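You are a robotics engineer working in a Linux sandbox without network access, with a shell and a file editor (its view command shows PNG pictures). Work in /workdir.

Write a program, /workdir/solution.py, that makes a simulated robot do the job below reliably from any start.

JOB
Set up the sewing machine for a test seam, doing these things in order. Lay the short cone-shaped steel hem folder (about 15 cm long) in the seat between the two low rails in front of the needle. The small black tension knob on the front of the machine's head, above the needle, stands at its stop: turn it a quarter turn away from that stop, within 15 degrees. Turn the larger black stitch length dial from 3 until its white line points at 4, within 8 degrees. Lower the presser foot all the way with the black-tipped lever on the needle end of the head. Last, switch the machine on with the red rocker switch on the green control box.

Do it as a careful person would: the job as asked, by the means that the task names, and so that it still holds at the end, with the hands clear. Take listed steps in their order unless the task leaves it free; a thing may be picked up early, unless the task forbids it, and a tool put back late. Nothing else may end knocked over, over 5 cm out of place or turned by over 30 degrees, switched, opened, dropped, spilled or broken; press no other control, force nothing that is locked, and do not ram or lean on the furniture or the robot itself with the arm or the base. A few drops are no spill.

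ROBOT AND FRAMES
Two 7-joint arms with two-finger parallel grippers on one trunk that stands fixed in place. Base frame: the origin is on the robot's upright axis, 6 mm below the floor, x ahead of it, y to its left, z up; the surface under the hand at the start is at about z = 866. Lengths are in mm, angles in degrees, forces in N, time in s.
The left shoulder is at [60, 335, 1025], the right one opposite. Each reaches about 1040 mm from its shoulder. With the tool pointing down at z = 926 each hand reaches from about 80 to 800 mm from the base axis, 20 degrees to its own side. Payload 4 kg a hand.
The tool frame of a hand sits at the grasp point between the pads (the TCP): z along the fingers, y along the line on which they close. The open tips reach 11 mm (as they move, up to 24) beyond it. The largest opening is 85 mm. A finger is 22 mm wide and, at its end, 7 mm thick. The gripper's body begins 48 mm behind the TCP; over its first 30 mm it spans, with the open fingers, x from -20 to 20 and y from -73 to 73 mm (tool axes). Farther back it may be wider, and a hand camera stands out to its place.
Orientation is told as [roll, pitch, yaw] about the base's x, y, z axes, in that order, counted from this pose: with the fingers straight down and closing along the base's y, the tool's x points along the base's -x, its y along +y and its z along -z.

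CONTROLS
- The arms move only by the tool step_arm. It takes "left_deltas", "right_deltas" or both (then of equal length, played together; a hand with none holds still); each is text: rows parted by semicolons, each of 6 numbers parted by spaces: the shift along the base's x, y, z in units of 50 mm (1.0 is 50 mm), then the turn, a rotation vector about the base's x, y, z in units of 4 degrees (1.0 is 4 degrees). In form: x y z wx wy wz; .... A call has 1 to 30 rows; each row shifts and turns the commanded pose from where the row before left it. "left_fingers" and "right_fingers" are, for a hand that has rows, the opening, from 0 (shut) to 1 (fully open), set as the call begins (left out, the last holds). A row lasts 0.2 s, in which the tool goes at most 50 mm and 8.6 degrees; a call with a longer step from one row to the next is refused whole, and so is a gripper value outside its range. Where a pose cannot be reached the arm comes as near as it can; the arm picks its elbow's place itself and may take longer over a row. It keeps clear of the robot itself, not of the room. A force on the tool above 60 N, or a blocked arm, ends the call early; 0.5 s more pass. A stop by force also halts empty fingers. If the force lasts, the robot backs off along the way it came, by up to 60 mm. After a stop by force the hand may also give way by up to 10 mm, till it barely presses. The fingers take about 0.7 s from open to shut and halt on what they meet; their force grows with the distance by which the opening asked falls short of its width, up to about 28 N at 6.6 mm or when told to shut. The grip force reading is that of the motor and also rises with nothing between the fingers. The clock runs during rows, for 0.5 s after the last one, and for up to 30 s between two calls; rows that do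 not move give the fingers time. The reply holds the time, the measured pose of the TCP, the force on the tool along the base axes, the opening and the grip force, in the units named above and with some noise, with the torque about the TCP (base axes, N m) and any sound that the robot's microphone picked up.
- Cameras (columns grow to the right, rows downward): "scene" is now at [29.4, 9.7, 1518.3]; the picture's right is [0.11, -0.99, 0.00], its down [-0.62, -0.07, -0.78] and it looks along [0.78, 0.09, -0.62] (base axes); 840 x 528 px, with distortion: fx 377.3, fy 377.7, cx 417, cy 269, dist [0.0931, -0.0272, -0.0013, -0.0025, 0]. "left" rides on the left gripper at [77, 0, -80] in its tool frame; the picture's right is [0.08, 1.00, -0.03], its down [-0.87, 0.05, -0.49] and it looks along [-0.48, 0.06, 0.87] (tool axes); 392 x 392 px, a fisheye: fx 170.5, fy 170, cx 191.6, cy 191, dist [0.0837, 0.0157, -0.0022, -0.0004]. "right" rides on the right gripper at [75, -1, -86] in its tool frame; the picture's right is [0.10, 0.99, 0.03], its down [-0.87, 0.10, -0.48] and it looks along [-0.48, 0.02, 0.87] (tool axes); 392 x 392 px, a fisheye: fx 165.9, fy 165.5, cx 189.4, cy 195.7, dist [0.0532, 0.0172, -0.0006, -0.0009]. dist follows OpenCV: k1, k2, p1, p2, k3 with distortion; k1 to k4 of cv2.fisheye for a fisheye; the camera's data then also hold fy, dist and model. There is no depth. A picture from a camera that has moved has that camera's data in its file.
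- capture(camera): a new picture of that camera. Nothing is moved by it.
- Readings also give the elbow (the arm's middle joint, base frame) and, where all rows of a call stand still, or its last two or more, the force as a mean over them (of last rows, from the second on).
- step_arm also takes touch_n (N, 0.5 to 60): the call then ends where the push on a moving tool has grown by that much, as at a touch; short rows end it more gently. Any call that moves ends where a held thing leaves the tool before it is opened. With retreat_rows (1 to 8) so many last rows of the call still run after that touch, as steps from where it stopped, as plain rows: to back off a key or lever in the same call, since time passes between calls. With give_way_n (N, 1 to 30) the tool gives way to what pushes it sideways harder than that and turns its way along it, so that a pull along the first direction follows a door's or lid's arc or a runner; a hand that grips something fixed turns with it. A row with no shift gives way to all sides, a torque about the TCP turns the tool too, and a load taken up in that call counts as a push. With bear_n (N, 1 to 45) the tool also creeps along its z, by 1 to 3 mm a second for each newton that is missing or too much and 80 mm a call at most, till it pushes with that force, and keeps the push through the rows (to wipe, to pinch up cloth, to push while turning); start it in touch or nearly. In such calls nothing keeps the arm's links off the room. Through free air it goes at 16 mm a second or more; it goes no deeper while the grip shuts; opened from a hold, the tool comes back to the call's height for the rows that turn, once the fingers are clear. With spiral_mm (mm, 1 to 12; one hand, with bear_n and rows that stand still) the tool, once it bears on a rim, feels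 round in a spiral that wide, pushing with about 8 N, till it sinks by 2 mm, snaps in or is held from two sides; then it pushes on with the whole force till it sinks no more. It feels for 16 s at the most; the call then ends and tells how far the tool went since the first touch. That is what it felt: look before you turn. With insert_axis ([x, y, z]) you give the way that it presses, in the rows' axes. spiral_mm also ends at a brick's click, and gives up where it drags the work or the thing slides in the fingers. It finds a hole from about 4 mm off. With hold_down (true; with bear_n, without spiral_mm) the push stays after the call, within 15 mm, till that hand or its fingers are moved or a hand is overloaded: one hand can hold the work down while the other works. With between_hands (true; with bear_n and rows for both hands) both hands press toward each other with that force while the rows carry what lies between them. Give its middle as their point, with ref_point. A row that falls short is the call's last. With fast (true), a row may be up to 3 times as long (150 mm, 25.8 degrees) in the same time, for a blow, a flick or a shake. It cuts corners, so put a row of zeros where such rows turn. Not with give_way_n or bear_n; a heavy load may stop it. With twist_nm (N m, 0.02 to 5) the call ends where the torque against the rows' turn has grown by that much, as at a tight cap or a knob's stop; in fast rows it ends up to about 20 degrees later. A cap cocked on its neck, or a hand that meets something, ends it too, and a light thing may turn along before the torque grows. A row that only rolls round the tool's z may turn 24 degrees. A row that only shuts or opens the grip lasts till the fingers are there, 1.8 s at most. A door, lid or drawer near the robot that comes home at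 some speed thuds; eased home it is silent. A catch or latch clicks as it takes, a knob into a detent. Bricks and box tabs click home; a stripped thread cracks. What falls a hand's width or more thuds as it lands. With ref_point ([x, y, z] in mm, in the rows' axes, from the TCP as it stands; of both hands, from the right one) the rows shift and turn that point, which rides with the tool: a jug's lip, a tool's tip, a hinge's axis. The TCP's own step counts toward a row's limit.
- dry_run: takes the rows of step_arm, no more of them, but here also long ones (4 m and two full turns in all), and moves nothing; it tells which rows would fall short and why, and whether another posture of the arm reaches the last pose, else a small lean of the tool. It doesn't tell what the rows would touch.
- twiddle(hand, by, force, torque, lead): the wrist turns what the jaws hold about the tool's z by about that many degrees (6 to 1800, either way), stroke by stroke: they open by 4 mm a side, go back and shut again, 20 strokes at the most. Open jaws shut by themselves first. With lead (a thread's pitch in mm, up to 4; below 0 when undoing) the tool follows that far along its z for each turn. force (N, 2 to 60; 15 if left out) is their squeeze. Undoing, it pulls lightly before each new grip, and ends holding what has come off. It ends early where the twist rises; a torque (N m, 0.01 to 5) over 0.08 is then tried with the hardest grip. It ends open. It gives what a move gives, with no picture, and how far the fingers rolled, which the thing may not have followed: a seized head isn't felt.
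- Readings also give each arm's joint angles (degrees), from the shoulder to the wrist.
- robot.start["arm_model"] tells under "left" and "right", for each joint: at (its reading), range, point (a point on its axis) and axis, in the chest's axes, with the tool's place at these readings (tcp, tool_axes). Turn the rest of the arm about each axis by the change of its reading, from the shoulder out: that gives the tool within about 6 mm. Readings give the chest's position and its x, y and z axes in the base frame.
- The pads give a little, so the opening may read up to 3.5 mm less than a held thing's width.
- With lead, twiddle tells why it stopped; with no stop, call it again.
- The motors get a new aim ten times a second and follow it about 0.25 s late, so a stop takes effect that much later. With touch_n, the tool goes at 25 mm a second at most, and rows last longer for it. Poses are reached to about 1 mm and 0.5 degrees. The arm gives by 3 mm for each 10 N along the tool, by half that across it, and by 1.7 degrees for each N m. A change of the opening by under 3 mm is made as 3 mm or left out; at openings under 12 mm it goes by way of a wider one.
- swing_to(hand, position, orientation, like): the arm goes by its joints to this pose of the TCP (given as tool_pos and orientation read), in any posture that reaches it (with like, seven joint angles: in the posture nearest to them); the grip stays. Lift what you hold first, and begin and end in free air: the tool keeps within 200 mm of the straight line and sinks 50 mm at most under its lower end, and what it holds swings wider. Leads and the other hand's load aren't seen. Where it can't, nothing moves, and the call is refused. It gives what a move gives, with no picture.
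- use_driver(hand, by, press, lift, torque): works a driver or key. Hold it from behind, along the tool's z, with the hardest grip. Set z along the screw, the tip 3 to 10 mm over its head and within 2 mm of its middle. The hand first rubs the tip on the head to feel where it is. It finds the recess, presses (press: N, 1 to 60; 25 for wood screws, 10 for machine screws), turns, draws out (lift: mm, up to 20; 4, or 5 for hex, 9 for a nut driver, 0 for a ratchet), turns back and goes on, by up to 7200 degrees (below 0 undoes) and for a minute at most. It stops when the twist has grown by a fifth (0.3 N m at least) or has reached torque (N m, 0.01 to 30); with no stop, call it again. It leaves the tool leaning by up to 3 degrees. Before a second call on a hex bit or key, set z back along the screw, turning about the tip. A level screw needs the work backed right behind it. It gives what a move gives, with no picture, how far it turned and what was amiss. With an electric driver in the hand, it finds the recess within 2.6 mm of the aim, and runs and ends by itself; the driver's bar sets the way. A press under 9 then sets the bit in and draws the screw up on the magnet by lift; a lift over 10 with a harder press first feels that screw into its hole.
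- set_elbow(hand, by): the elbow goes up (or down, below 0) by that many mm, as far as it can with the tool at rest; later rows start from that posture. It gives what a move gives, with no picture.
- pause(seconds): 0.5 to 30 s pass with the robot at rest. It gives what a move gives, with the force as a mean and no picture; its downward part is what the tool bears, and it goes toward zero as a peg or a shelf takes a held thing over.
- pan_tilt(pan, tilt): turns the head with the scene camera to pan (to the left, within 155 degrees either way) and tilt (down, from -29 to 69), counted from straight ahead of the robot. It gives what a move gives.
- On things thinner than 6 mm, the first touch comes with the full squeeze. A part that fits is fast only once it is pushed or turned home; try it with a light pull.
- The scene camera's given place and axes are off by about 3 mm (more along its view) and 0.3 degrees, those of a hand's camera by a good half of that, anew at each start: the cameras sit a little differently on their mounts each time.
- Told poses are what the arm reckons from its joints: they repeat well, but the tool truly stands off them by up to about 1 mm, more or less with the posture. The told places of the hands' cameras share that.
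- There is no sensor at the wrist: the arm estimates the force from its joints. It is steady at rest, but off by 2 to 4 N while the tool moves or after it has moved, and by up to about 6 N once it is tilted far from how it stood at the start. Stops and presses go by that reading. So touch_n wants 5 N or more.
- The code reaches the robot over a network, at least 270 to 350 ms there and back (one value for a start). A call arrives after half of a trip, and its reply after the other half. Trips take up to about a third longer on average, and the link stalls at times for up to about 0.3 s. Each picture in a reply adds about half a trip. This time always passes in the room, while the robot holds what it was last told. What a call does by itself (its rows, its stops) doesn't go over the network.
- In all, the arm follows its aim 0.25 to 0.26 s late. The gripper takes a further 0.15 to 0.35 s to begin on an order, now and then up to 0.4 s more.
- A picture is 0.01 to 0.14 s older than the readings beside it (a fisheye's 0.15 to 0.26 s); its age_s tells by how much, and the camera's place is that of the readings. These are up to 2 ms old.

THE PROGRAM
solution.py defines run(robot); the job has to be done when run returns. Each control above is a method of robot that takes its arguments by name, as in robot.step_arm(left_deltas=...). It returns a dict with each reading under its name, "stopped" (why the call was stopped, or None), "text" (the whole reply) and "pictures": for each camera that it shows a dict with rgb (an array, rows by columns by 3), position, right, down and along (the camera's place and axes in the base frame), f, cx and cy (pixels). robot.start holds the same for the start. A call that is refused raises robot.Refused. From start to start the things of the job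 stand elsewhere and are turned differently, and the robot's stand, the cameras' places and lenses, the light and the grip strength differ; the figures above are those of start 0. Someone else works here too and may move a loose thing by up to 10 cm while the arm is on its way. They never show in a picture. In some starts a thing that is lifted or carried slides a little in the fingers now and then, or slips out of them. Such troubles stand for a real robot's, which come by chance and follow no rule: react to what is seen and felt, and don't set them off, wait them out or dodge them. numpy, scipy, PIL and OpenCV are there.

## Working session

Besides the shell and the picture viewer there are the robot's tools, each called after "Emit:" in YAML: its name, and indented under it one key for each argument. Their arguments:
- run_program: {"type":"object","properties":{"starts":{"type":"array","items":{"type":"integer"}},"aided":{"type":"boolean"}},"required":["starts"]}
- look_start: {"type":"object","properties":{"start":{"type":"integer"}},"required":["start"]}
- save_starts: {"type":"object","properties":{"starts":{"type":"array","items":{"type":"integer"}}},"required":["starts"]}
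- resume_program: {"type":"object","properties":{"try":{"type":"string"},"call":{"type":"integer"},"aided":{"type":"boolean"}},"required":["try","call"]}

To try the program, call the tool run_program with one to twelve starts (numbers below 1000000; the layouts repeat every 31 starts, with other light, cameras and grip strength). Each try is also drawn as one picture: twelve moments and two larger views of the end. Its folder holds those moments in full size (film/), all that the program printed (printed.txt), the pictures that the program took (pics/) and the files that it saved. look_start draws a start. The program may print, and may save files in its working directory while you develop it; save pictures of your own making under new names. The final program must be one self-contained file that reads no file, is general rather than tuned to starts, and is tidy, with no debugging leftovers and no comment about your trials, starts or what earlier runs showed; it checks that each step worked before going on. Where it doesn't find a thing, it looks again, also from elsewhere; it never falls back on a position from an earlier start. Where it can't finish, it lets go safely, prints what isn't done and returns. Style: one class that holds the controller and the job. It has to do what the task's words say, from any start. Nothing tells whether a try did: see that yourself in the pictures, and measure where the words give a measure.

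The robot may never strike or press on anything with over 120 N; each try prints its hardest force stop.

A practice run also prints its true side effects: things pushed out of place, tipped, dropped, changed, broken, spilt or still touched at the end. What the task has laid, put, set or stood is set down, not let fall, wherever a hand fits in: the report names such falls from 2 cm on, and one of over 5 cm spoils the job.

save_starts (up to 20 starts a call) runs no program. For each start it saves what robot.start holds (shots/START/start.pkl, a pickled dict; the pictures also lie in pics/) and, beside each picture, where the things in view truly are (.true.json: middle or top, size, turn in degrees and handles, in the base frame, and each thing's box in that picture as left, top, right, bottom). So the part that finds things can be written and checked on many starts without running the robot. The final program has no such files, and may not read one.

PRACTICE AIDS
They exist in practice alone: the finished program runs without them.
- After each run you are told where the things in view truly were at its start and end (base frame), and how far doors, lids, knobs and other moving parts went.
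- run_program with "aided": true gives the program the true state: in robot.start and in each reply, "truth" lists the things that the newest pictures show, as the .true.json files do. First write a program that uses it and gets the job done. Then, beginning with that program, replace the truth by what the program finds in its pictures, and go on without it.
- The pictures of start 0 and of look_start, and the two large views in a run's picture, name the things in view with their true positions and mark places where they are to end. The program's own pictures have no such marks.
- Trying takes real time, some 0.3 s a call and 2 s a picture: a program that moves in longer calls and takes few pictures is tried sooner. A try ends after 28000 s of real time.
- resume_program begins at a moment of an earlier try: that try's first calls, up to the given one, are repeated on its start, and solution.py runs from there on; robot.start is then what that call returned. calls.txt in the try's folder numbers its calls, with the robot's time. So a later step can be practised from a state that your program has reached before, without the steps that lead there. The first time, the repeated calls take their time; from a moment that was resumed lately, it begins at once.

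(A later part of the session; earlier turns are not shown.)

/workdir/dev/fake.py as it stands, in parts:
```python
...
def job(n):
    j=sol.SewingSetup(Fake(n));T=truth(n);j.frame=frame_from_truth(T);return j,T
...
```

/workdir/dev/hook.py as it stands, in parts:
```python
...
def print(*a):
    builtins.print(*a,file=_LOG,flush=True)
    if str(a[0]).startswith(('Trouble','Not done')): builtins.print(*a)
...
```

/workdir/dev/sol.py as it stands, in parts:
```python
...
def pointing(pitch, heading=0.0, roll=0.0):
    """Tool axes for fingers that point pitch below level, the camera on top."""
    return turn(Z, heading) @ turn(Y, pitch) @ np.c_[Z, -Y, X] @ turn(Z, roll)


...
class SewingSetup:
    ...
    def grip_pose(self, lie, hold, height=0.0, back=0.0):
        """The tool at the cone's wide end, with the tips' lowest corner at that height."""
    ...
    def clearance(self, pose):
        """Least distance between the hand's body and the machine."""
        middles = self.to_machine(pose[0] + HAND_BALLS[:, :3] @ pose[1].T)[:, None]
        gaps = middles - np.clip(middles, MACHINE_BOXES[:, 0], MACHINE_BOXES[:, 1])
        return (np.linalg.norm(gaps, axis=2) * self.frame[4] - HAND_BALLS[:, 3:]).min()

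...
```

```bash
cd /workdir && cat dev/hook.py dev/odd.py dev/rep.py dev/ed.py; ls runs | tail -30
```

```text
# ---- development harness
import pickle, time, traceback, zlib
np.set_printoptions(precision=1, suppress=True, linewidth=200)
_MODEL={('folder seat','top'):[-45.1,7.64,1.62],('thread tension knob','centre'):[-7.72,-0.18,114.0],('thread tension knob','pivot'):[-0.32,-0.14,114.0],
('stitch length dial','centre'):[-17.89,-236.46,123.7],('stitch length dial','pivot'):[-9.81,-236.55,123.7],('presser foot lever','pivot'):[68,65.31,118.9],
('power switch','pivot'):[-45.01,-371.28,43.53]}
import builtins
_LOG=open('log.txt','w')
def print(*a):
    builtins.print(*a,file=_LOG,flush=True)
    if str(a[0]).startswith(('Trouble','Not done')): builtins.print(*a)
def _who():
    return '/'.join(f.name for f in traceback.extract_stack()[:-2] if f.name in vars(SewingSetup) and f.name not in('run','attempt','play','capture','seat_folder'))
class _Proxy:
    def __init__(s,r):
        s._r=r;s.start=r.start;s.Refused=r.Refused;s.T={};s.job=None;s.note(r.start)
    def note(s,r):
        s.fresh={t['name']:t for t in r.get('truth') or []};s.T.update(s.fresh)
    def __getattr__(s,n):
        def f(**k):
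            try: r=getattr(s._r,n)(**k)
            except s.Refused as e:
                print('  REFUSED',n,_who(),str(e)[:200]);raise
            s.note(r);j=s.job
            h=k.get('hand') or j.hand
            if n=='dry_run' and 'short' in r['text']: print('  DRY',r['text'][:200])
            if 'time' in r and h:
                p=np.array(r[h+'_tool_pos']);p=j.to_machine(p) if j.frame is not None else p
                ex={a:b for a,b in r.items() if a not in s.start and not any(w in a for w in('joints allow','stopped','mean force','truth'))}
                print('  t%.0f'%r['time'],h[0],_who(),p,'F%.0f'%np.linalg.norm(r[h+'_ft_force']),'w',r[h+'_grip_width'],'q',np.round(r[h+'_joint angles']).astype(int).tolist(),'ez%.0f'%(r[h+'_elbow'][2]-(j.frame[2] if j.frame is not None else 0)),('STOP '+r['stopped'][:110]) if r['stopped'] else '',('EXTRA %s'%ex) if ex else '')
            return r
        return f
class Dev(SewingSetup):
    def __init__(s,robot):
        px=_Proxy(robot);px.job=s;super().__init__(px);s.shots=[];s.F=None
        T=px.T;keys=[k for k in _MODEL if k[0] in T]
        if keys:
            A=np.array([_MODEL[k] for k in keys]);B=np.array([T[k[0]][k[1]] for k in keys]);a=A-A.mean(0);b=B-B.mean(0)
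            yaw=np.degrees(np.arctan2((a[:,0]*b[:,1]-a[:,1]*b[:,0]).sum(),(a[:,:2]*b[:,:2]).sum()));R=turn(Z,yaw)
            sc=((a@R.T)*b).sum()/(a*a).sum();s.F=np.r_[B.mean(0)-sc*R@A.mean(0),yaw,sc]
    def capture(s,camera):
        p=super().capture(camera)
        s.shots.append(dict(tag=_who(),cam=camera,pic=dict(p,rgb=p['rgb'].astype(np.uint8)),T=dict(s.robot.fresh),F=s.F,frame=None if s.frame is None else s.frame.copy(),t=s.now['time']))
        return p
    def align(s,p,r):
        t=time.process_time();ok=super().align(p,r)
        print('ALIGN',len(s.shots)-1,p['camera'],ok,len(s.sightings[-1][1]) if ok else 0,'%.1fs'%(time.process_time()-t),s.frame[:4],'%.3f'%s.frame[4],*(('err',*[to_base(s.frame,q)-to_base(s.F,q) for q in(KNOB.middle,DIAL.middle,ROCKER)]) if s.F is not None else ()))
        return ok
    def dial_angle(s,p):
        a=super().dial_angle(p);print('DIAL %.1f'%(a+60),s.robot.T.get('stitch length dial',{}).get('now'));return a
    def best_angle(s,p,o,an):
        a=super().best_angle(p,o,an);print('ANGLE',o.__name__,a);return a
    def engage(s,o):
        t=time.process_time();r=super().engage(o);print('PLAN',_who(),('tool z',r[0][:,2].round(2).tolist(),'x',r[0][:,0].round(1).tolist(),'goal',r[1]) if isinstance(r,tuple) else r if np.isscalar(r) else '','%.1fs'%(time.process_time()-t));return r
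    def true_lie(s):
        f=s.robot.T.get('short hem folder')
        return None if f is None else np.r_[s.to_machine(np.array(f['centre']))[:2],wrap(f['yaw']+180-s.frame[3])]
    def spot_folder(s,p,*a,**k):
        t=time.process_time();r=super().spot_folder(p,*a,**k);print('SPOT',len(s.shots)-1,p['camera'],'%.2f'%_best[0],r,'true',s.true_lie(),s.robot.T.get('short hem folder',{}).get('tilt'),'%.1fs'%(time.process_time()-t));return r
_best=[0]
def max(*a,**k):
    r=builtins.max(*a,**k)
    if isinstance(r,tuple) and len(r)==4: _best[0]=r[0]
    return r
def run(robot):
    j=Dev(robot)
    try: j.run()
    finally:
        pickle.dump(j.shots,open('shots.pkl','wb'));print('END t',j.now['time'],'knob',j.turned[KNOB])

_Dev=Dev
class Dev(_Dev):
    n=0
    def carry_folder(s,lie,goal,hold):
        if goal is SEAT and s.n<9:
            if s.n==0: s.rng=np.random.default_rng(int(abs(s.F[0])))
            goal=SEAT+([-s.rng.uniform(12,22),s.rng.uniform(-14,14),s.rng.uniform(-8,8)] if s.n%3==0 else [-s.rng.uniform(0,60),s.rng.uniform(-50,30),s.rng.uniform(-25,25)]);s.n+=1
        return super().carry_folder(lie,goal,hold)
    def is_seated(s,lie): return s.n>=9 and super().is_seated(lie)
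    def spot_folder(s,p,*a):
        r=super().spot_folder(p,*a)
        return s.true_lie() if r is None else r
    def turn_knob(s): pass
    set_dial=lower_foot=switch_on=turn_knob
import sys,glob,re,numpy as np
for d in sorted(glob.glob('/workdir/runs/'+sys.argv[1]+'*')):
    L=open(d+'/log.txt').read().splitlines()
    sp=[l.split() for l in L if l.startswith('SPOT')]
    g=lambda k:[l for l in L if k in l]
    F=max(int(re.search(r' F(\d+) ',l).group(1)) for l in L if re.search(r' F(\d+) ',l))
    er=[np.abs([float(v) for v in re.findall(r'-?\d+\.\d*',l.split('err')[1])]).max() for l in g('ALIGN') if 'err' in l and 'e+' not in l]
    print(d.split('start')[1],'t',g('END')[0].split()[2],'spot',' '.join(s[2][0]+s[3][1:]+('!' if s[4]=='None' else '') for s in sp),'| picks',len([l for l in g('pick_folder/grip')]),'slips',len(g('left the tool')),'blk',len(g('blocked')),'dry',len(g('DRY')),'ref',len(g('REFUSED')),'F',F,'noalign',len([l for l in g('ALIGN') if 'False' in l]),('err %.0f>%.1f'%(er[0],max(er[3:]))) if len(er)>3 else '','dial',[l.split()[1] for l in g('DIAL')],'ang',['%.0f'%float(l.split()[2]) for l in g('ANGLE')],'ez',min(int(re.search(r'ez(-?\d+)',l).group(1)) for l in L if ' ez' in l))
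class Ed:
    def __init__(s,f='sol.py'): s.f=f;s.s=open(f).read()
    def span(s,a,b,new):
        assert s.s.count(a)==1,(s.s.count(a),a)
        i=s.s.index(a);k=s.s.index(b,i);s.s=s.s[:i]+new+s.s[k:]
    def sub(s,a,b):
        assert s.s.count(a)==1,(s.s.count(a),a)
        s.s=s.s.replace(a,b)
    def save(s): open(s.f,'w').write(s.s)
003_start0
004_start3
005_start6
006_start1
006_start13
006_start22
007_start0
008_start13
008_start17
008_start22
008_start26
008_start28
008_start9
009_start19
009_start30
009_start5
009_start7
010_start11
010_start24
011_start33
011_start34
011_start35
011_start39
011_start41
011_start43
011_start45
011_start46
```

```bash
cd /workdir && grep -v '^ALIGN' runs/011_start41/log.txt | cut -c1-200 | sed -n 1,75p; echo; grep -E ' F(1[6-9]|2[0-9]) ' runs/011_start35/log.txt runs/011_start43/log.txt | cut -c1-200
```

```text
  t8 r find_machine/head_views/park/swing [ 262.9 -494.8 1220. ] F2 w 85.1 q [-37, -13, 2, 86, 0, 97, 2] ez1435  
  t16 l find_machine/head_views/park/swing [ 262.9  494.4 1220.4] F2 w 85.1 q [-36, -13, 3, 86, 0, 97, 1] ez1435  
  t28 l find_machine/engage/engage/swing [-188.4  -19.7  244.3] F2 w 85.1 q [26, 7, -5, 107, 36, 33, -52] ez597  
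PLAN find_machine  0.0s
  t29 l find_machine/move [-229.9  -20.3  230.6] F3 w 85.1 q [28, 3, -5, 114, 42, 31, -61] ez601  
  t33 l find_machine/move [-181.1 -149.6  185.8] F3 w 85.1 q [47, 20, -1, 107, 70, 36, -79] ez571  
  t36 l find_machine/move [-140.7    8.4  159.7] F3 w 85.1 q [34, 17, 13, 117, 89, 11, -124] ez584  
  t39 l search_folder/head_views/withdraw/move [-179.9    9.4  253.8] F3 w 85.1 q [14, 5, -13, 112, 48, 25, -80] ez600  
  t44 l search_folder/head_views/park/swing [-506.4  311.3  380.5] F2 w 85.1 q [-37, -13, 2, 86, 0, 97, 2] ez591  
SPOT 4 scene 0.93 [-206.  -28.  118.] true [-210.5  -30.1  121.7] 0 6.5s
  t57 l shift_folder/engage/engage/swing [-200.2  -52.   235.5] F4 w 85.1 q [-12, 19, -59, 99, 50, 52, -2] ez581  
PLAN shift_folder ('tool z', [-0.0, 0.0, -1.0], 'x', [-1.0, 0.0, 0.0], 'goal', array([-200.,    0.,    0.])) 0.2s
  t59 l shift_folder/move [-199.4  -52.9   98.7] F2 w 85.1 q [-5, 47, -56, 76, 38, 77, 14] ez473  
SPOT 5 left 0.89 [-206.  -28.  116.] true [-210.5  -30.1  121.7] 0 1.3s
  t62 l shift_folder/pick_folder/move [-198.9  -52.4   48.6] F2 w 55.3 q [-4, 49, -54, 80, 41, 70, 13] ez459  
  t64 l shift_folder/pick_folder/move [-199.7  -52.3   28.5] F1 w 55.3 q [-4, 51, -53, 82, 42, 68, 12] ez450  
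  t67 l shift_folder/pick_folder/shift [-199.9  -51.9   21.5] F2 w 55.3 q [-4, 52, -54, 82, 43, 68, 11] ez445 STOP stopped in row 9 (left hand): the force on the tool changed by as much as was asked; 
  t68 l shift_folder/pick_folder/shift [-199.4  -52.1   25.9] F2 w 55.3 q [-4, 52, -54, 82, 43, 68, 12] ez447  
  t70 l shift_folder/pick_folder/grip [-199.6  -52.1   25.7] F2 w 38.3 q [-4, 52, -54, 82, 43, 69, 12] ez447  
  t72 l shift_folder/pick_folder/shift [-199.6  -52.2   64.7] F1 w 38.3 q [-5, 49, -55, 79, 40, 73, 14] ez462  
  t77 l shift_folder/carry_folder/move [-224.6    5.4   60.7] F1 w 38.3 q [-20, 59, -81, 88, 59, 83, 119] ez402  
  t78 l shift_folder/release_folder/grip [-224.7    5.3   61. ] F1 w 38.3 q [-20, 59, -81, 88, 59, 83, 119] ez403  
  t84 l shift_folder/release_folder/shift [-224.8    5.1   25.5] F2 w 38.3 q [-20, 62, -79, 91, 62, 80, 117] ez385 STOP stopped in row 21 (left hand): the force on the tool changed by as much as was a
  t86 l shift_folder/release_folder/grip [-224.8    5.1   25.5] F2 w 48.8 q [-20, 62, -79, 91, 62, 80, 117] ez385  
  t87 l shift_folder/release_folder/shift [-225.3    4.6   50.7] F1 w 48.8 q [-20, 60, -80, 89, 60, 82, 118] ez398  
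  t89 l shift_folder/move [-225.3    4.6  106.3] F2 w 85.1 q [-20, 56, -84, 84, 56, 88, 121] ez421  
SPOT 6 left 0.96 [-200.    4.    5.] true [-200.9    2.7    4.7] 0 1.4s
  t92 l shift_folder/engage/engage/withdraw/move [-201.3    4.9  235.8] F2 w 85.1 q [-34, 37, -95, 102, 70, 70, 108] ez520  
  t98 l shift_folder/engage/engage/park/swing [-506.8  312.3  380.8] F3 w 85.1 q [-38, -13, 1, 86, 0, 97, 2] ez591  
  t102 l shift_folder/engage/engage/swing [-200.     3.1  235.6] F1 w 85.1 q [24, 7, -2, 104, 22, 38, -40] ez598  
PLAN shift_folder ('tool z', [0.57, 0.0, -0.82], 'x', [0.8, 0.0, 0.6], 'goal', array([-50. ,   7.6,   0. ])) 0.1s
  t104 l shift_folder/move [-273.4    2.1   87.7] F2 w 85.1 q [55, 14, 26, 130, 57, 14, -86] ez589  
SPOT 7 left 0.94 [-236.   22.   14.] true [-262.4   23.9   20.7] 0 1.5s
  t109 l shift_folder/engage/engage/withdraw/move [-200.1    1.8  236.3] F3 w 85.1 q [24, 7, -1, 103, 20, 38, -39] ez598  
  t110 l shift_folder/engage/engage/swing [-200.3    9.7  236. ] F4 w 85.1 q [24, 7, 0, 104, 20, 38, -45] ez599  
PLAN shift_folder ('tool z', [0.57, 0.0, -0.82], 'x', [0.8, 0.0, 0.6], 'goal', array([-50. ,   7.6,   0. ])) 0.5s
  t112 l shift_folder/move [-308.     9.1   87.4] F1 w 85.1 q [55, 12, 18, 132, 62, 26, -105] ez592  
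SPOT 8 left 0.90 [-296.   50.   25.] true [-296.7   47.5   22.7] 0 1.3s
  t117 l shift_folder/engage/engage/withdraw/move [-199.9   10.   236.4] F3 w 85.1 q [24, 7, 0, 104, 19, 38, -44] ez599  
  t121 l shift_folder/engage/engage/park/swing [-505.4  311.6  379.4] F2 w 85.1 q [-37, -13, 2, 86, 0, 96, 2] ez591  
  t126 r shift_folder/engage/engage/swing [-200.6   24.   235.4] F3 w 85.1 q [59, 47, 0, 40, 32, 78, -44] ez469  
PLAN shift_folder ('tool z', [0.57, 0.0, -0.82], 'x', [0.8, 0.0, 0.6], 'goal', array([-50. ,   7.6,   0. ])) 0.4s
  t129 r shift_folder/move [-363.    24.1   87.9] F3 w 85.1 q [73, 35, 4, 91, 41, 36, -78] ez525  
SPOT 9 right 0.94 [-294.   50.   23.] true [-296.6   47.5   22.7] 0 1.3s
  t134 r shift_folder/pick_folder/move [-324.7   42.6   50.4] F4 w 56.3 q [70, 42, 5, 86, 41, 34, -77] ez495  
  t136 r shift_folder/pick_folder/move [-322.3   43.3   30.4] F2 w 56.3 q [71, 44, 6, 86, 41, 32, -79] ez485  
  t138 r shift_folder/pick_folder/shift [-322.6   43.2   23.7] F4 w 56.3 q [71, 44, 7, 87, 42, 31, -80] ez483 STOP stopped in row 9 (right hand): the force on the tool changed by as much as was asked;
  t140 r shift_folder/pick_folder/shift [-321.7   42.8   27.4] F3 w 56.3 q [71, 44, 6, 87, 42, 32, -80] ez484  
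  t142 r shift_folder/pick_folder/grip [-321.7   43.9   27. ] F4 w 36.7 q [71, 44, 6, 86, 41, 32, -80] ez483  
  t144 r shift_folder/pick_folder/shift [-321.5   42.9   65.6] F2 w 36.7 q [70, 41, 4, 84, 39, 37, -75] ez500  
  t148 r shift_folder/carry_folder/move [-79.6  12.4  63. ] F3 w 36.7 q [51, 61, 4, 42, 28, 57, -64] ez387  
  t149 r shift_folder/release_folder/grip [-79.6  12.   63.2] F3 w 36.7 q [51, 61, 4, 42, 28, 57, -63] ez387  
  t154 r shift_folder/release_folder/shift [-79.   12.7  28.5] F3 w 36.7 q [52, 62, 5, 45, 28, 54, -66] ez374 STOP stopped in row 22 (right hand): the force on the tool changed by as much as was asked
  t157 r shift_folder/release_folder/grip [-79.   12.6  28.6] F3 w 48.1 q [52, 62, 5, 45, 28, 54, -66] ez374  
  t158 r shift_folder/release_folder/shift [-79.5  12.2  53.4] F3 w 48.1 q [51, 61, 5, 43, 28, 56, -64] ez383  
  t160 r shift_folder/move [-111.4   12.6   98.8] F4 w 85.1 q [54, 56, 5, 46, 28, 59, -65] ez418  
SPOT 10 right 0.94 [-52.    9.6   1. ] true [-55.6   8.5  -0.3] 0 0.8s
  t163 r turn_knob/face_control/engage/engage/withdraw/move [-200.7   11.9  236.7] F3 w 85.1 q [61, 45, 5, 44, 27, 75, -64] ez480  
  t171 r turn_knob/face_control/engage/engage/swing [-150.7   12.8  320.1] F7 w 85.1 q [64, 39, 0, 80, -81, -60, 15] ez507  
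PLAN turn_knob/face_control ('tool z', [0.98, 0.0, -0.17], 'x', [0.2, 0.0, 1.0], 'goal', [(array([673.5, 164.8, 958.5]), array([[ 0.1, -0. ,  1. ],
       [-0.7, -0.7,  0.1],
       [ 0.7, -0.7, -0.1]])), (array([673.7, 168.1, 958.5]), array([[ 0.2, -0. ,  1. ],
       [ 0.7, -0.7, -0.2],
       [ 0.7,  0.7, -0.1]]))]) 0.0s
  t173 r turn_knob/face_control/move [-75.2  -2.  116.2] F6 w 40.9 q [59, 60, 4, 81, -66, -59, -11] ez394  
  t177 r turn_knob/face_control/move [-75.5   1.5 115.5] F6 w 40.9 q [64, 66, 7, 62, -88, -66, 97] ez348  
  t179 r turn_knob/twist_control/move [-61.1   2.4 116.1] F6 w 40.9 q [62, 67, 7, 60, -88, -66, 98] ez340  
  t181 r turn_knob/twist_control/move [-31.2   1.3 115.1] F7 w 40.9 q [60, 69, 7, 55, -88, -64, 101] ez327  
  t184 r turn_knob/twist_control/grip [-31.5   0.9 115.3] F11 w 22.9 q [60, 70, 7, 55, -88, -64, 101] ez326  
  t189 r turn_knob/twist_control [-31.2  -1.3 115.3] F8 w 22.9 q [56, 62, 5, 75, -65, -55, -8] ez379  
  t192 r turn_knob/twist_control/grip [-31.2  -1.2 115.4] F7 w 41.2 q [56, 62, 5, 75, -65, -54, -9] ez380  
  t193 r turn_knob/twist_control/shift [-76.7  -1.6 114.5] F7 w 41.2 q [59, 59, 4, 81, -66, -59, -11] ez394  
  t196 r set_dial/face_control/engage/engage/withdraw/move [-150.2   13.5  320.5] F7 w 41.2 q [65, 39, 0, 79, -82, -60, 16] ez505  
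  t198 r set_dial/face_control/engage/engage/swing [-148.7 -237.1  335. ] F7 w 41.2 q [52, 22, 1, 118, -61, -68, 14] ez571  
PLAN set_dial/face_control ('tool z', [1.0, 0.0, 0.0], 'x', [0.0, 0.0, 1.0], 'goal', [(array([660.7, -67.2, 967.3]), array([[-0. , -0. ,  1. ],

runs/011_start35/log.txt:  t274 r switch_on/press_home/shift [ -35.3 -371.3   79.2] F17 w 0.0 q [19, 34, 1, 88, 18, 30, -32] ez511  
runs/011_start35/log.txt:  t275 r switch_on/press_home/shift [ -35.3 -371.3   79.1] F19 w 0.0 q [20, 34, 1, 88, 18, 30, -32] ez512  
runs/011_start35/log.txt:  t278 r switch_on/press_home/shift [ -33.6 -371.    73.8] F17 w 0.0 q [20, 34, 2, 89, 18, 29, -33] ez510  
runs/011_start35/log.txt:  t279 r switch_on/press_home/shift [ -33.6 -371.    73.7] F20 w 0.0 q [20, 34, 2, 89, 18, 28, -33] ez510  
runs/011_start43/log.txt:  t253 r switch_on/press_home/shift [ -35.5 -371.1   76.9] F16 w 0.0 q [21, 41, -2, 62, 12, 48, -21] ez419  
runs/011_start43/log.txt:  t255 r switch_on/press_home/shift [ -35.5 -371.1   76.8] F19 w 0.0 q [21, 41, -2, 62, 12, 48, -21] ez419  
runs/011_start43/log.txt:  t256 r switch_on/press_home/shift [ -35.6 -371.1   76.7] F21 w 0.0 q [21, 41, -2, 62, 12, 47, -21] ez420  
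runs/011_start43/log.txt:  t257 r switch_on/press_home/shift [ -35.6 -371.1   76.6] F23 w 0.0 q [21, 41, -1, 62, 12, 47, -21] ez420  
runs/011_start43/log.txt:  t258 r switch_on/press_home/shift [ -33.8 -371.    71.1] F18 w 0.0 q [21, 41, -1, 63, 12, 46, -21] ez418  EXTRA {'heard': 'click'}
runs/011_start43/log.txt:  t260 r switch_on/press_home/shift [ -33.5 -370.9   71. ] F20 w 0.0 q [21, 41, -1, 63, 12, 46, -21] ez418  
runs/011_start43/log.txt:  t261 r switch_on/press_home/shift [ -33.6 -370.9   71. ] F22 w 0.0 q [21, 41, -1, 63, 12, 46, -21] ez418  
```

```bash
cd /workdir && cat dev/sol.py dev/hook.py dev/odd.py > solution.py && ls runs/011_start41 runs/011_start41/film
```

```text
runs/011_start41:
calls.txt
film
film.png
log.txt
pics
printed.txt
shots.pkl
solution.py

runs/011_start41/film:
00_0s.png
01_18s.png
02_39s.png
03_57s.png
04_77s.png
05_98s.png
06_117s.png
07_142s.png
08_173s.png
09_208s.png
10_249s.png
11_291s.png
```

Emit:
run_program:
  starts: [7,5]
  aided: true

```text
start 7: the program ran to its end; ended at 581 s after 284 calls; force stops 0; side effects: none; picture: runs/012_start7/film.png
truly, at the start (base frame, mm): short hem folder middle [538.0, 193.0, 868.0], turned -160.0 degrees; folder seat top [789.0, 243.0, 860.0], turned -96.0 degrees; thread tension knob middle [826.0, 231.0, 972.0], turned to 0.0 degrees (shut 0.0, open 180.0); stitch length dial middle [790.0, -2.0, 982.0], turned to 40.0 degrees (shut 0.0, open 120.0); presser foot lever middle [867.0, 298.0, 1005.0], turned to 60.0 degrees (shut 0.0, open 60.0); power switch middle [748.0, -132.0, 904.0], turned to -12.0 degrees (shut -12.0, open 12.0); flat screwdriver middle [600.0, -49.0, 873.0], turned -131.0 degrees
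truly, at the end (base frame, mm): short hem folder middle [782.0, 243.0, 869.0], turned 171.0 degrees; folder seat top [789.0, 243.0, 860.0], turned -96.0 degrees; thread tension knob middle [826.0, 231.0, 972.0], turned to 0.0 degrees (shut 0.0, open 180.0); stitch length dial middle [790.0, -2.0, 982.0], turned to 40.0 degrees (shut 0.0, open 120.0); presser foot lever middle [867.0, 298.0, 1005.0], turned to 60.0 degrees (shut 0.0, open 60.0); power switch middle [748.0, -132.0, 904.0], turned to -12.0 degrees (shut -12.0, open 12.0); thread take-up lever middle [838.0, 246.0, 1034.0], turned to 0.0 degrees (shut 0.0, open 56.0); presser foot middle [894.0, 243.0, 907.0], slid to 11.6 (shut 0.0, open 14.0); bobbin winder lever middle [856.0, 27.0, 1096.0], turned to 36.0 degrees (shut 36.0, open -14.0); reverse lever middle [779.0, 15.0, 924.0], turned to -0.0 degrees (shut 0.0, open 22.0); bobbin slide plate middle [889.0, 299.0, 860.0], slid to 0.0 (shut 0.0, open 80.0); canvas test swatch middle [760.0, 510.0, 860.0], its own corners [[665.0, 553.0, 859.0], [661.0, 487.0, 859.0], [855.0, 471.0, 860.0], [859.0, 536.0, 859.0]], 100% lying open; flat screwdriver middle [600.0, -49.0, 873.0], turned -131.0 degrees; handwheel middle [844.0, -116.0, 1037.0], turned to 0.0 degrees (shut 0.0, open 360.0)
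truly, parts that move: thread tension knob turns from 0 (shut) to 180 (open) degrees: 0 at the start, 0 to 0 on the way, 0 at the end; stitch length dial turns from 0 (shut) to 120 (open) degrees: 40 at the start, 40 to 40 on the way, 40 at the end; presser foot lever turns from 0 (shut) to 60 (open) degrees: 60 at the start, 60 to 60 on the way, 60 at the end; power switch turns from -12 (shut) to 12 (open) degrees: -12 at the start, -12 to -12 on the way, -12 at the end; bobbin winder lever turns from 36 (shut) to -14 (open) degrees: 36 at the start, 36 to 36 on the way, 36 at the end; reverse lever turns from 0 (shut) to 22 (open) degrees: -0 at the start, -0 to -0 on the way, -0 at the end; presser foot slides from 0 (shut) to 14 (open) mm: 11.6 at the start, 11.6 to 11.6 on the way, 11.6 at the end; bobbin slide plate slides from 0 (shut) to 80 (open) mm: 0 at the start, 0 to 0 on the way, 0 at the end
Trouble while trying to lay the hem folder in its seat: the folder does not lie between the rails

start 5: the program ran to its end; ended at 407 s after 197 calls; force stops 0; side effects: none; picture: runs/012_start5/film.png
truly, at the start (base frame, mm): short hem folder middle [374.0, -4.0, 874.0], turned 152.0 degrees; folder seat top [729.0, 145.0, 866.0], turned -92.0 degrees; thread tension knob middle [766.0, 135.0, 979.0], turned to 0.0 degrees (shut 0.0, open 180.0); stitch length dial middle [747.0, -101.0, 988.0], turned to 40.0 degrees (shut 0.0, open 120.0); presser foot lever middle [802.0, 206.0, 1012.0], turned to 59.2 degrees (shut 0.0, open 60.0); power switch middle [715.0, -236.0, 910.0], turned to -12.0 degrees (shut -12.0, open 12.0); flat screwdriver middle [538.0, -157.0, 879.0], turned -65.0 degrees; canvas test swatch middle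 [679.0, 411.0, 866.0], its own corners [[581.0, 448.0, 865.0], [581.0, 381.0, 865.0], [777.0, 379.0, 865.0], [777.0, 445.0, 865.0]], 100% lying open; lid middle [636.0, -418.0, 990.0], turned 65.0 degrees
truly, at the end (base frame, mm): short hem folder middle [721.0, 144.0, 875.0], turned 176.0 degrees; folder seat top [729.0, 145.0, 866.0], turned -92.0 degrees; thread tension knob middle [766.0, 135.0, 979.0], turned to 0.0 degrees (shut 0.0, open 180.0); stitch length dial middle [747.0, -101.0, 988.0], turned to 40.0 degrees (shut 0.0, open 120.0); presser foot lever middle [802.0, 206.0, 1012.0], turned to 59.2 degrees (shut 0.0, open 60.0); power switch middle [715.0, -236.0, 910.0], turned to -12.0 degrees (shut -12.0, open 12.0); thread take-up lever middle [777.0, 152.0, 1041.0], turned to 0.0 degrees (shut 0.0, open 56.0); presser foot middle [834.0, 153.0, 913.0], slid to 11.6 (shut 0.0, open 14.0); bobbin winder lever middle [812.0, -68.0, 1104.0], turned to 36.0 degrees (shut 36.0, open -14.0); reverse lever middle [735.0, -86.0, 931.0], turned to -0.0 degrees (shut 0.0, open 22.0); bobbin slide plate middle [825.0, 209.0, 865.0], slid to 0.0 (shut 0.0, open 80.0); canvas test swatch middle [679.0, 411.0, 866.0], its own corners [[581.0, 448.0, 865.0], [581.0, 381.0, 865.0], [777.0, 379.0, 865.0], [777.0, 445.0, 865.0]], 100% lying open; flat screwdriver middle [538.0, -157.0, 879.0], turned -65.0 degrees; handwheel middle [810.0, -213.0, 1044.0], turned to 0.0 degrees (shut 0.0, open 360.0); lid middle [636.0, -418.0, 990.0], turned 65.0 degrees
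truly, parts that move: thread tension knob turns from 0 (shut) to 180 (open) degrees: 0 at the start, 0 to 0 on the way, 0 at the end; stitch length dial turns from 0 (shut) to 120 (open) degrees: 40 at the start, 40 to 40 on the way, 40 at the end; presser foot lever turns from 0 (shut) to 60 (open) degrees: 59.2 at the start, 59.2 to 59.2 on the way, 59.2 at the end; power switch turns from -12 (shut) to 12 (open) degrees: -12 at the start, -12 to -12 on the way, -12 at the end; bobbin winder lever turns from 36 (shut) to -14 (open) degrees: 36 at the start, 36 to 36 on the way, 36 at the end; reverse lever turns from 0 (shut) to 22 (open) degrees: -0 at the start, -0 to -0 on the way, -0 at the end; presser foot slides from 0 (shut) to 14 (open) mm: 11.6 at the start, 11.6 to 11.6 on the way, 11.6 at the end; bobbin slide plate slides from 0 (shut) to 80 (open) mm: 0 at the start, 0 to 0 on the way, 0 at the end
```

```bash
cd /workdir && for s in 7 5; do echo == $s; grep -E 'SPOT|pick_folder/grip|blocked|left the tool|Trouble' runs/012_start$s/log.txt | sed -E 's/ q \[.*\] ez[0-9]+//' | cut -c1-150; done; python dev/rep.py 012
```

```text
== 7
SPOT 4 scene 0.95 [-290.  -70.   24.] true [-289.6  -69.3   26.3] 0 3.9s
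SPOT 5 left 0.95 [-290.  -68.   26.] true [-289.4  -69.3   26.3] 0 0.9s
  t67 l shift_folder/pick_folder/grip [-318.3  -76.8   25.5] F3 w 38.4  
  t72 l shift_folder/carry_folder/carry_folder/move [-188.8  -24.7   63.7] F3 w 0.0 STOP stopped in row 9 (left hand): the held thing left the tool; t
SPOT 6 left 0.95 [-188.  -34.   16.] true [-187.7  -33.7   16.3] 0 0.9s
SPOT 7 left 0.95 [-188.  -34.   16.] true [-188.   -33.7   16.3] 0 0.8s
  t96 l shift_folder/pick_folder/grip [-217.1  -37.6   26.6] F1 w 38.4  
SPOT 8 left 0.97 [-66.  -20.4  -2. ] true [-65.5 -22.4  -3.7] 0 0.9s
SPOT 9 left 0.98 [-66.  -20.4  -2. ] true [-65.4 -22.4  -3.7] 0 0.9s
  t133 l shift_folder/pick_folder/grip [-96.4 -20.1  28. ] F7 w 37.1  
  t135 l shift_folder/pick_folder/shift [-94.9 -14.2  64.8] F2 w 0.0 STOP stopped in row 4 (left hand): the held thing left the tool; the commanded po
SPOT 10 left 1.00 [-70.  -14.4  -7. ] true [-69.3 -15.7  -7.7] 0 1.0s
SPOT 11 left 1.00 [-70.  -14.4  -7. ] true [-68.9 -15.9  -7.8] 0 0.9s
  t160 l shift_folder/pick_folder/grip [-98.8  -6.9  27.2] F1 w 38.4  
SPOT 12 left 1.04 [-82.   -4.4  21. ] true [-81.5  -5.9  21.3] 0 0.9s
SPOT 13 left 1.04 [-82.   -4.4  21. ] true [-81.5  -5.9  21.3] 0 0.9s
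  t196 l shift_folder/pick_folder/grip [-111.6  -10.9   26.5] F1 w 38.4  
  t198 l shift_folder/pick_folder/shift [-111.5  -11.2   64.3] F3 w 1.3 STOP stopped in row 4 (left hand): the held thing left the tool; the commanded
SPOT 14 left 1.04 [-84.   -2.4  19. ] true [-82.7  -4.   19.3] 0 0.9s
SPOT 15 left 1.05 [-84.   -2.4  19. ] true [-82.9  -3.9  19.3] 0 0.9s
  t223 l shift_folder/pick_folder/grip [-113.9   -7.    26.3] F3 w 38.4  
SPOT 16 left 0.91 [-60.    1.6  -3. ] true [-61.2   0.5  -3.7] 0 0.8s
SPOT 17 left 0.93 [-60.    1.6  -3. ] true [-61.2   0.6  -3.7] 0 0.9s
  t259 l shift_folder/pick_folder/grip [-89.    9.2  27.7] F1 w 38.1  
SPOT 18 left 1.05 [-80.   27.6 -31. ] true [-79.4  26.9 -29.7] 17 0.8s
SPOT 19 left 1.05 [-80.   27.6 -31. ] true [-79.2  26.8 -29.7] 17 0.9s
  t294 l shift_folder/pick_folder/grip [-102.8   46.5   26.1] F1 w 38.7  
SPOT 20 left 0.94 [-62.   13.6 -12. ] true [-63.6  13.3 -13.7] 0 0.8s
SPOT 21 left 0.95 [-62.   15.6 -12. ] true [-63.7  13.2 -13.7] 0 0.8s
  t332 l shift_folder/pick_folder/grip [-90.   33.6  28.8] F5 w 42.4  
  t335 l shift_folder/pick_folder/grip [-90.2  33.8  28.9] F2 w 56.3  
  t338 l shift_folder/pick_folder/grip [-88.5  19.4  41.9] F2 w 0.0 STOP stopped in row 3 (left hand): the held thing left the tool; the commanded pos
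SPOT 22 left 0.95 [-52.   15.6 -20. ] true [-54.8  15.2 -21.7] 0 0.8s
SPOT 23 left 0.95 [-52.   13.6 -21. ] true [-54.8  15.2 -21.7] 0 0.8s
  t368 l shift_folder/pick_folder/grip [-75.6  32.8  30.4] F4 w 46.4  
  t371 l shift_folder/pick_folder/grip [-75.2  32.9  30.3] F1 w 56.0  
  t374 l shift_folder/pick_folder/grip [-77.4  27.5  33.3] F5 w 37.1  
  t376 l shift_folder/pick_folder/shift [-76.6  28.1  70.6] F1 w 25.6 STOP stopped in row 4 (left hand): the held thing left the tool; the commanded p
SPOT 24 left 0.95 [-54.   -0.4 -23. ] true [-56.3   0.9 -22.8] 0 0.8s
Trouble while trying to lay the hem folder in its seat: the folder does not lie between the rails
SPOT 25 scene 0.80 None true [-56.3   0.9 -22.8] 0 4.0s
SPOT 26 left 0.94 [-50.3  -1.1 -21. ] true [-56.2   0.9 -22.7] 0 0.8s
SPOT 27 left 0.95 [-52.3   0.9 -21. ] true [-56.3   0.9 -22.8] 0 0.8s
  t423 l shift_folder/pick_folder/grip [-77.3  16.3  29.4] F5 w 36.8  
SPOT 28 left 0.98 [-66.   -0.4  -8. ] true [-68.2  -1.4  -9.7] 0 0.8s
SPOT 29 left 0.99 [-66.   -0.4  -8. ] true [-68.2  -1.4  -9.7] 0 0.8s
  t458 l shift_folder/pick_folder/grip [-95.1   8.8  27.8] F3 w 38.1  
  t460 l shift_folder/pick_folder/shift [-95.5   8.8  65.4] F2 w 25.6 STOP stopped in row 4 (left hand): the held thing left the tool; the commanded p
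SPOT 30 left 1.03 [-76.  -16.4 -19. ] true [-76.8 -15.5 -17.8] 0 0.8s
SPOT 31 left 1.01 [-76.  -16.4 -18. ] true [-76.7 -15.5 -17.7] 0 0.8s
  t487 l shift_folder/pick_folder/grip [-102.9   -3.5   27. ] F1 w 38.4  
SPOT 32 left 1.03 [-86.   15.6  12. ] true [-86.   13.9  10.2] 2 0.8s
SPOT 33 left 1.04 [-86.   13.6  11. ] true [-86.1  13.9  10.2] 2 0.8s
  t524 l shift_folder/pick_folder/grip [-116.3   13.2   26.1] F2 w 38.4  
SPOT 34 left 1.04 [-86.   15.6   0. ] true [-88.3  15.7  -0.8] 2 0.8s
SPOT 35 left 1.04 [-86.   17.6   1. ] true [-88.3  15.7  -0.7] 2 0.8s
  t561 l shift_folder/pick_folder/grip [-115.1   21.9   26.5] F4 w 38.1  
SPOT 36 left 0.93 [-50.    9.6  -1. ] true [-52.    7.5  -2.7] 0 0.9s
== 5
SPOT 4 scene 0.96 [-392. -152.  -25.] true [-392.3 -151.1  -26.1] 0 4.1s
SPOT 5 right 0.94 [-392. -152.  -26.] true [-392.3 -151.1  -26.1] 0 0.9s
  t66 r shift_folder/pick_folder/grip [-416.1 -134.1   27. ] F3 w 38.5  
SPOT 6 right 0.95 [-62.   19.6   0. ] true [-62.7  19.2  -0.2] 0 0.9s
SPOT 7 left 0.90 [-62.   19.6   0. ] true [-62.   19.2  -0.2] 0 0.9s
  t110 l shift_folder/pick_folder/grip [-90.9  24.4  33.5] F2 w 37.4  
SPOT 8 left 1.04 [-80.   -8.4  -9. ] true [-80.8 -10.7 -11.2] 0 0.9s
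SPOT 9 left 1.04 [-80.  -10.4 -11. ] true [-80.3 -10.7 -11.2] 0 0.9s
  t143 l shift_folder/pick_folder/grip [-108.4    0.1   28.1] F2 w 38.8  
SPOT 10 left 1.02 [-100.    25.6    4. ] true [-99.5  25.6   2.8] 1 0.9s
SPOT 11 left 1.02 [-100.    25.6    4. ] true [-99.6  25.6   2.8] 1 0.8s
  t176 l shift_folder/pick_folder/grip [-129.    28.3   27.6] F4 w 38.5  
SPOT 12 left 0.98 [-66.    1.6   0. ] true [-65.7   1.7  -1.2] 0 0.9s
SPOT 13 left 0.98 [-66.    1.6   0. ] true [-65.7   1.8  -1.2] 0 0.8s
  t210 l shift_folder/pick_folder/grip [-95.3   6.2  27.9] F1 w 38.8  
SPOT 14 left 0.94 [-52.   13.6 -23. ] true [-52.3  12.1 -24.2] 10 0.9s
SPOT 15 left 0.89 [-52.   13.6 -23. ] true [-52.3  12.1 -24.2] 10 0.8s
  t246 l shift_folder/pick_folder/grip [-74.4  39.1  30.5] F7 w 39.2  
SPOT 16 left 0.85 [-56.   25.6 -15. ] true [-54.6  24.  -16.2] 13 0.8s
SPOT 17 left 0.83 None true [-54.6  24.  -16.2] 13 0.8s
  t282 l shift_folder/pick_folder/grip [-80.9  38.8  28.3] F3 w 39.2  
SPOT 18 left 1.01 [-70.   21.6   6. ] true [-69.5  20.6   4.8] 0 0.9s
SPOT 19 left 1.00 [-70.   21.6   6. ] true [-69.6  20.6   4.8] 0 0.8s
  t319 l shift_folder/pick_folder/grip [-100.   23.   28.] F1 w 38.8  
SPOT 20 left 1.01 [-90.  -34.4   9. ] true [-91.8 -36.    7.8] 6 0.8s
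SPOT 21 left 1.02 [-90.  -34.4   9. ] true [-91.7 -35.9   7.8] 6 0.8s
  t353 l shift_folder/pick_folder/grip [-119.9  -34.2   26.7] F2 w 38.5  
SPOT 22 left 1.04 [-88.    1.6 -21. ] true [-89.    1.1 -22.2] 2 0.8s
SPOT 23 left 1.03 [-88.    1.6 -21. ] true [-89.    1.1 -22.2] 2 0.8s
  t388 l shift_folder/pick_folder/grip [-113.6   15.7   27.2] F3 w 38.5  
SPOT 24 left 0.94 [-48.    9.6  -1. ] true [-51.3   7.3  -2.1] 0 0.8s
5 t 407.2 spot s.96 r.94 r.95 l.90 l.04 l.04 l.02 l.02 l.98 l.98 l.94 l.89 l.85 l.83! l.01 l.00 l.01 l.02 l.04 l.03 l.94 | picks 10 slips 0 blk 0 dry 0 ref 0 F 7 noalign 1 err 4>2.1 dial [] ang [] ez 368
7 t 581.2 spot s.95 l.95 l.95 l.95 l.97 l.98 l.00 l.00 l.04 l.04 l.04 l.05 l.91 l.93 l.05 l.05 l.94 l.95 l.95 l.95 l.95 s.80! l.94 l.95 l.98 l.99 l.03 l.01 l.03 l.04 l.04 l.04 l.93 | picks 19 slips 6 blk 0 dry 0 ref 0 F 7 noalign 0 err 5>2.3 dial [] ang [] ez 464
```

```bash
cd /workdir && cat > dev/t.py <<'E'
import glob,re,numpy as np
for d in sorted(glob.glob('/workdir/runs/0*')):
    try: L=open(d+'/log.txt').read().splitlines()
    except: continue
    prev=None;n=0;out=[]
    for l in L:
        if 'pick_folder/grip' in l: prev=None;n+=1
        if l.startswith('SPOT') and 'true [' in l:
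            t=np.array([float(v) for v in l.split('true [')[1].split(']')[0].split()])
            if prev is not None and np.linalg.norm(t[:2]-prev[:2])>8: out.append((n,int(np.linalg.norm(t[:2]-prev[:2]))))
            prev=t
    print(d.split('/')[-1],'picks',n,'moved',out,'slips',sum('left the tool' in l for l in L))
E
python dev/t.py; cat dev/fake.py | head -60; cat dev/plantest.py
```

```text
009_start19 picks 13 moved [] slips 1
009_start30 picks 11 moved [] slips 2
009_start5 picks 14 moved [(12, 67), (12, 20)] slips 0
009_start7 picks 30 moved [] slips 1
010_start11 picks 0 moved [] slips 0
010_start24 picks 0 moved [] slips 0
011_start33 picks 2 moved [] slips 0
011_start34 picks 2 moved [] slips 0
011_start35 picks 2 moved [] slips 0
011_start39 picks 2 moved [] slips 0
011_start41 picks 2 moved [(1, 65), (1, 41)] slips 0
011_start43 picks 2 moved [] slips 0
011_start45 picks 2 moved [] slips 0
011_start46 picks 2 moved [] slips 0
012_start5 picks 10 moved [] slips 0
012_start7 picks 19 moved [] slips 6
from common import *
import importlib,sol
from sol import *
class Fake:
    class Refused(Exception): pass
    def __init__(s,n): s.start=start(n)
def job(n):
    j=sol.SewingSetup(Fake(n));T=truth(n);j.frame=frame_from_truth(T);return j,T
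def lie_of(j,f): return np.r_[j.to_machine(np.array(f['centre']))[:2],wrap(f['yaw']+180-j.frame[3])]
if __name__=='__main__':
    j,T=job(0);print(j.arms)
    for n in range(40):
        j,T=job(n)
        g=lambda k: lie_of(j,T[k]).round() if k in T else None
        print(n,'robot',j.to_machine(np.zeros(3))[:2].round(),'hd %.0f s %.2f'%(j.frame[3],j.frame[4]),'folder',g('short hem folder'),'drv',g('flat screwdriver'),'oil',j.to_machine(np.array(T['oil bottle']['centre']))[:2].round() if 'oil bottle' in T else None)
    print(T['folder seat'])
from fake import *
import sys,time
rng=np.random.default_rng(int(sys.argv[1]))
mode=sys.argv[2]
class Stop(Exception): pass
def best(j,options):
    plans=[(d+c,c,ch,h,q) for d,ch,r in options for c,h,q in j.postures([j.aloft(r[0])]+r)]
    if not plans: return None
    p=min(plans,key=lambda p:p[0]);j.hand=p[3];return p
def step(j,f):
    def eng(o): raise Stop(o)
    j.engage=eng
    try: f()
    except Stop as e: p=best(j,e.args[0])
    return 'NONE' if p is None else '%s%.1f/%s'%(p[3][0],p[1],p[2] if np.isscalar(p[2]) else Rot.from_matrix(p[2][0]@pointing(0).T).as_euler('XYZ',degrees=True)[:2].round().astype(int))
for n in range(31):
    j,T=job(n);lie=lie_of(j,T['short hem folder'])
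    if mode=='rand':
        lie=lie+[rng.uniform(-70,70),rng.uniform(-70,70),0];lie[0]=min(lie[0],-110);lie[2]=rng.uniform(-180,180)
        j.frame[:2]+=rng.uniform(-50,50,2);j.frame[3]+=rng.uniform(-5,5)
    out=[];t=time.time();l0=lie.round()
    surveys = [[(to_base(j.frame, place), pointing(pitch, j.frame[3], roll)) for place, pitch, roll in (([-230, -20, 230], 48, 0), ([-180, -aside, 190], 40, 20),([-140, 10, 160], 42, -20))] for aside in (150, 80, 10)]
    p=best(j,[(r,r,v) for r,v in enumerate(surveys)]);out.append('NONE' if p is None else '%s%.1f/%d'%(p[3][0],p[1],p[2]))
    for k in range(5):
        p=best(j,j.shift_options(lie))
        if p is None: out.append('FAIL');break
        hold,goal=p[2]
        out.append('[%s%.1f z%.1f,%.1f f%d >%d%s]'%(p[3][0],p[1],*np.abs(hold[:2,2]),np.sign(hold[0,0]),goal[2],' FLIP' if abs(p[4][4])>100 else ''))
        lie=goal.copy();lie[2]=wrap(lie[2])
        if goal is sol.SEAT: break
    rest=[step(j,f) for f in (j.turn_knob,j.set_dial,j.lower_foot,j.switch_on)]
    txt=' '.join(out+rest)
    if mode!='rand' or 'FAIL' in txt or 'NONE' in txt or len(out)>3: print(n,j.to_machine(np.zeros(3))[:2].round() if mode=='rand' else '',l0 if mode=='rand' else '',txt,'%.0fs'%(time.time()-t))
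```

```bash
cd /workdir && grep -n 'SPOT' runs/009_start5/log.txt | tail -9 | cut -c1-120; n=$(grep -n 'SPOT' runs/009_start5/log.txt | tail -9 | head -1 | cut -d: -f1); sed -n "$n,\$p" runs/009_start5/log.txt | grep -v ALIGN | sed -E 's/ q \[.*\] ez[0-9]+//' | cut -c1-110 | grep -vE 'pick_folder/(move|shift)|release_folder/(grip|shift)|PLAN' | head -50
cat > dev/t.py <<'E'
from fake import *
for n in range(31):
    j,T=job(n)
    if n in (0,) or j.frame[4]<0.96 or j.frame[4]>1.05:
        print(n,round(j.frame[4],3),[[round(min(j.clearance(j.grip_pose(np.array([x,7.6,0]),pointing(p),h)) for h in (0,38)),1) for p in (55,48,42,36)] for x in (-50,-46)])
E
cd dev && python t.py
```

```text
239:SPOT 28 left [-68.   27.6   8. ] true [-67.6  26.1   7.9] 4 1.4s
245:SPOT 29 left [-70.   25.6   6. ] true [-67.7  26.1   7.9] 4 1.3s
259:SPOT 30 left [-92.  -36.4   9. ] true [-90.6 -36.6  10. ] 7 1.3s
265:SPOT 31 left [-146.   -34.4   14. ] true [-157.7  -36.9   12. ] 1 1.4s
271:SPOT 32 left [-180.   -36.4   14. ] true [-177.7  -37.5   13. ] 0 1.2s
274:SPOT 33 left [-178.   -36.4   13. ] true [-177.6  -37.5   13. ] 0 1.3s
288:SPOT 34 left [-88.   -0.4 -22. ] true [-85.9  -0.2 -21. ] 0 1.3s
294:SPOT 35 left [-88.   -0.4 -21. ] true [-85.9  -0.2 -21. ] 0 1.3s
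308:SPOT 36 left [-48.    9.6   0. ] true [-47.2   9.1  -0. ] 0 1.3s
SPOT 28 left [-68.   27.6   8. ] true [-67.6  26.1   7.9] 4 1.4s
  t481 l shift_folder/engage/engage/withdraw/move [-200.6   22.6  237.1] F1 w 85.0  EXTRA {'stops so far': 4}
  t483 l shift_folder/engage/engage/swing [-201.1   22.3  236.5] F1 w 85.0  EXTRA {'stops so far': 4}
  t486 l shift_folder/move [-140.2   22.6   86.4] F1 w 85.0  EXTRA {'stops so far': 4}
SPOT 29 left [-70.   25.6   6. ] true [-67.7  26.1   7.9] 4 1.3s
  t498 l shift_folder/pick_folder/grip [-100.3   27.5   27.6] F2 w 38.5  EXTRA {'stops so far': 4}
  t501 l shift_folder/carry_folder/carry_folder/move [-122.2  -36.7   62.6] F2 w 38.5  EXTRA {'stops so far': 
  t513 l shift_folder/move [-153.4  -40.6  100.7] F2 w 85.0  EXTRA {'stops so far': 4}
SPOT 30 left [-92.  -36.4   9. ] true [-90.6 -36.6  10. ] 7 1.3s
  t518 l shift_folder/engage/engage/withdraw/move [-201.1  -41.   236.8] F2 w 85.0  EXTRA {'stops so far': 4}
  t519 l shift_folder/engage/engage/swing [-200.7  -43.2  236.4] F2 w 85.0  EXTRA {'stops so far': 4}
  t521 l shift_folder/move [-164.6  -42.2   86.8] F2 w 85.0  EXTRA {'stops so far': 4}
SPOT 31 left [-146.   -34.4   14. ] true [-157.7  -36.9   12. ] 1 1.4s
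  t526 l shift_folder/engage/engage/withdraw/move [-201.8  -42.8  237.4] F1 w 85.0  EXTRA {'stops so far': 4}
  t527 l shift_folder/engage/engage/swing [-200.8  -46.9  236. ] F1 w 85.0  EXTRA {'stops so far': 4}
  t530 l shift_folder/move [-217.7  -47.4   87.9] F3 w 85.0  EXTRA {'stops so far': 4}
SPOT 32 left [-180.   -36.4   14. ] true [-177.7  -37.5   13. ] 0 1.2s
  t533 l shift_folder/move [-251.4  -48.6   86.1] F1 w 85.0  EXTRA {'stops so far': 4}
SPOT 33 left [-178.   -36.4   13. ] true [-177.6  -37.5   13. ] 0 1.3s
  t545 l shift_folder/pick_folder/grip [-208.1  -38.9   26.8] F2 w 38.8  EXTRA {'stops so far': 4}
  t550 l shift_folder/carry_folder/carry_folder/move [-113.2   14.4   63. ] F3 w 38.8  EXTRA {'stops so far': 
  t562 l shift_folder/move [-143.    26.1   98.2] F2 w 85.0  EXTRA {'stops so far': 4}
SPOT 34 left [-88.   -0.4 -22. ] true [-85.9  -0.2 -21. ] 0 1.3s
  t568 l shift_folder/engage/engage/withdraw/move [-200.1   26.4  235.9] F2 w 85.0  EXTRA {'stops so far': 4}
  t572 l shift_folder/engage/engage/swing [-201.    31.5  236.2] F2 w 85.0  EXTRA {'stops so far': 4}
  t574 l shift_folder/move [-153.2   30.9   87.2] F2 w 85.0  EXTRA {'stops so far': 4}
SPOT 35 left [-88.   -0.4 -21. ] true [-85.9  -0.2 -21. ] 0 1.3s
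  t587 l shift_folder/pick_folder/grip [-114.    15.3   27.5] F2 w 38.8  EXTRA {'stops so far': 4}
  t590 l shift_folder/carry_folder/carry_folder/move [-78.8  12.9  62.7] F2 w 38.8  EXTRA {'stops so far': 4}
  t602 l shift_folder/move [-110.8   12.9   97.7] F1 w 85.0  EXTRA {'stops so far': 4}
SPOT 36 left [-48.    9.6   0. ] true [-47.2   9.1  -0. ] 0 1.3s
  t607 l withdraw/move [-201.8   13.2  237.1] F1 w 85.0  EXTRA {'stops so far': 4}
The machine is set up.
END t 606.8 knob 0.0
0 1.0 [[np.float64(20.9), np.float64(38.0), np.float64(52.5), np.float64(66.7)], [np.float64(16.9), np.float64(34.0), np.float64(48.5), np.float64(62.7)]]
1 1.057 [[np.float64(23.9), np.float64(40.9), np.float64(55.4), np.float64(69.7)], [np.float64(19.7), np.float64(36.7), np.float64(51.2), np.float64(65.4)]]
2 1.064 [[np.float64(24.3), np.float64(41.3), np.float64(55.8), np.float64(70.0)], [np.float64(20.0), np.float64(37.0), np.float64(51.5), np.float64(65.8)]]
3 1.057 [[np.float64(23.9), np.float64(40.9), np.float64(55.4), np.float64(69.7)], [np.float64(19.7), np.float64(36.7), np.float64(51.2), np.float64(65.4)]]
12 1.07 [[np.float64(24.6), np.float64(41.6), np.float64(56.0), np.float64(70.3)], [np.float64(20.3), np.float64(37.3), np.float64(51.8), np.float64(66.0)]]
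16 1.067 [[np.float64(24.4), np.float64(41.4), np.float64(55.9), np.float64(70.2)], [np.float64(20.1), np.float64(37.1), np.float64(51.6), np.float64(65.9)]]
27 1.062 [[np.float64(24.2), np.float64(41.1), np.float64(55.6), np.float64(69.9)], [np.float64(19.9), np.float64(36.9), np.float64(51.4), np.float64(65.7)]]
28 1.055 [[np.float64(23.8), np.float64(40.8), np.float64(55.3), np.float64(69.6)], [np.float64(19.6), np.float64(36.6), np.float64(51.1), np.float64(65.3)]]
30 1.071 [[np.float64(24.6), np.float64(41.6), np.float64(56.1), np.float64(70.4)], [np.float64(20.4), np.float64(37.4), np.float64(51.8), np.float64(66.1)]]
```

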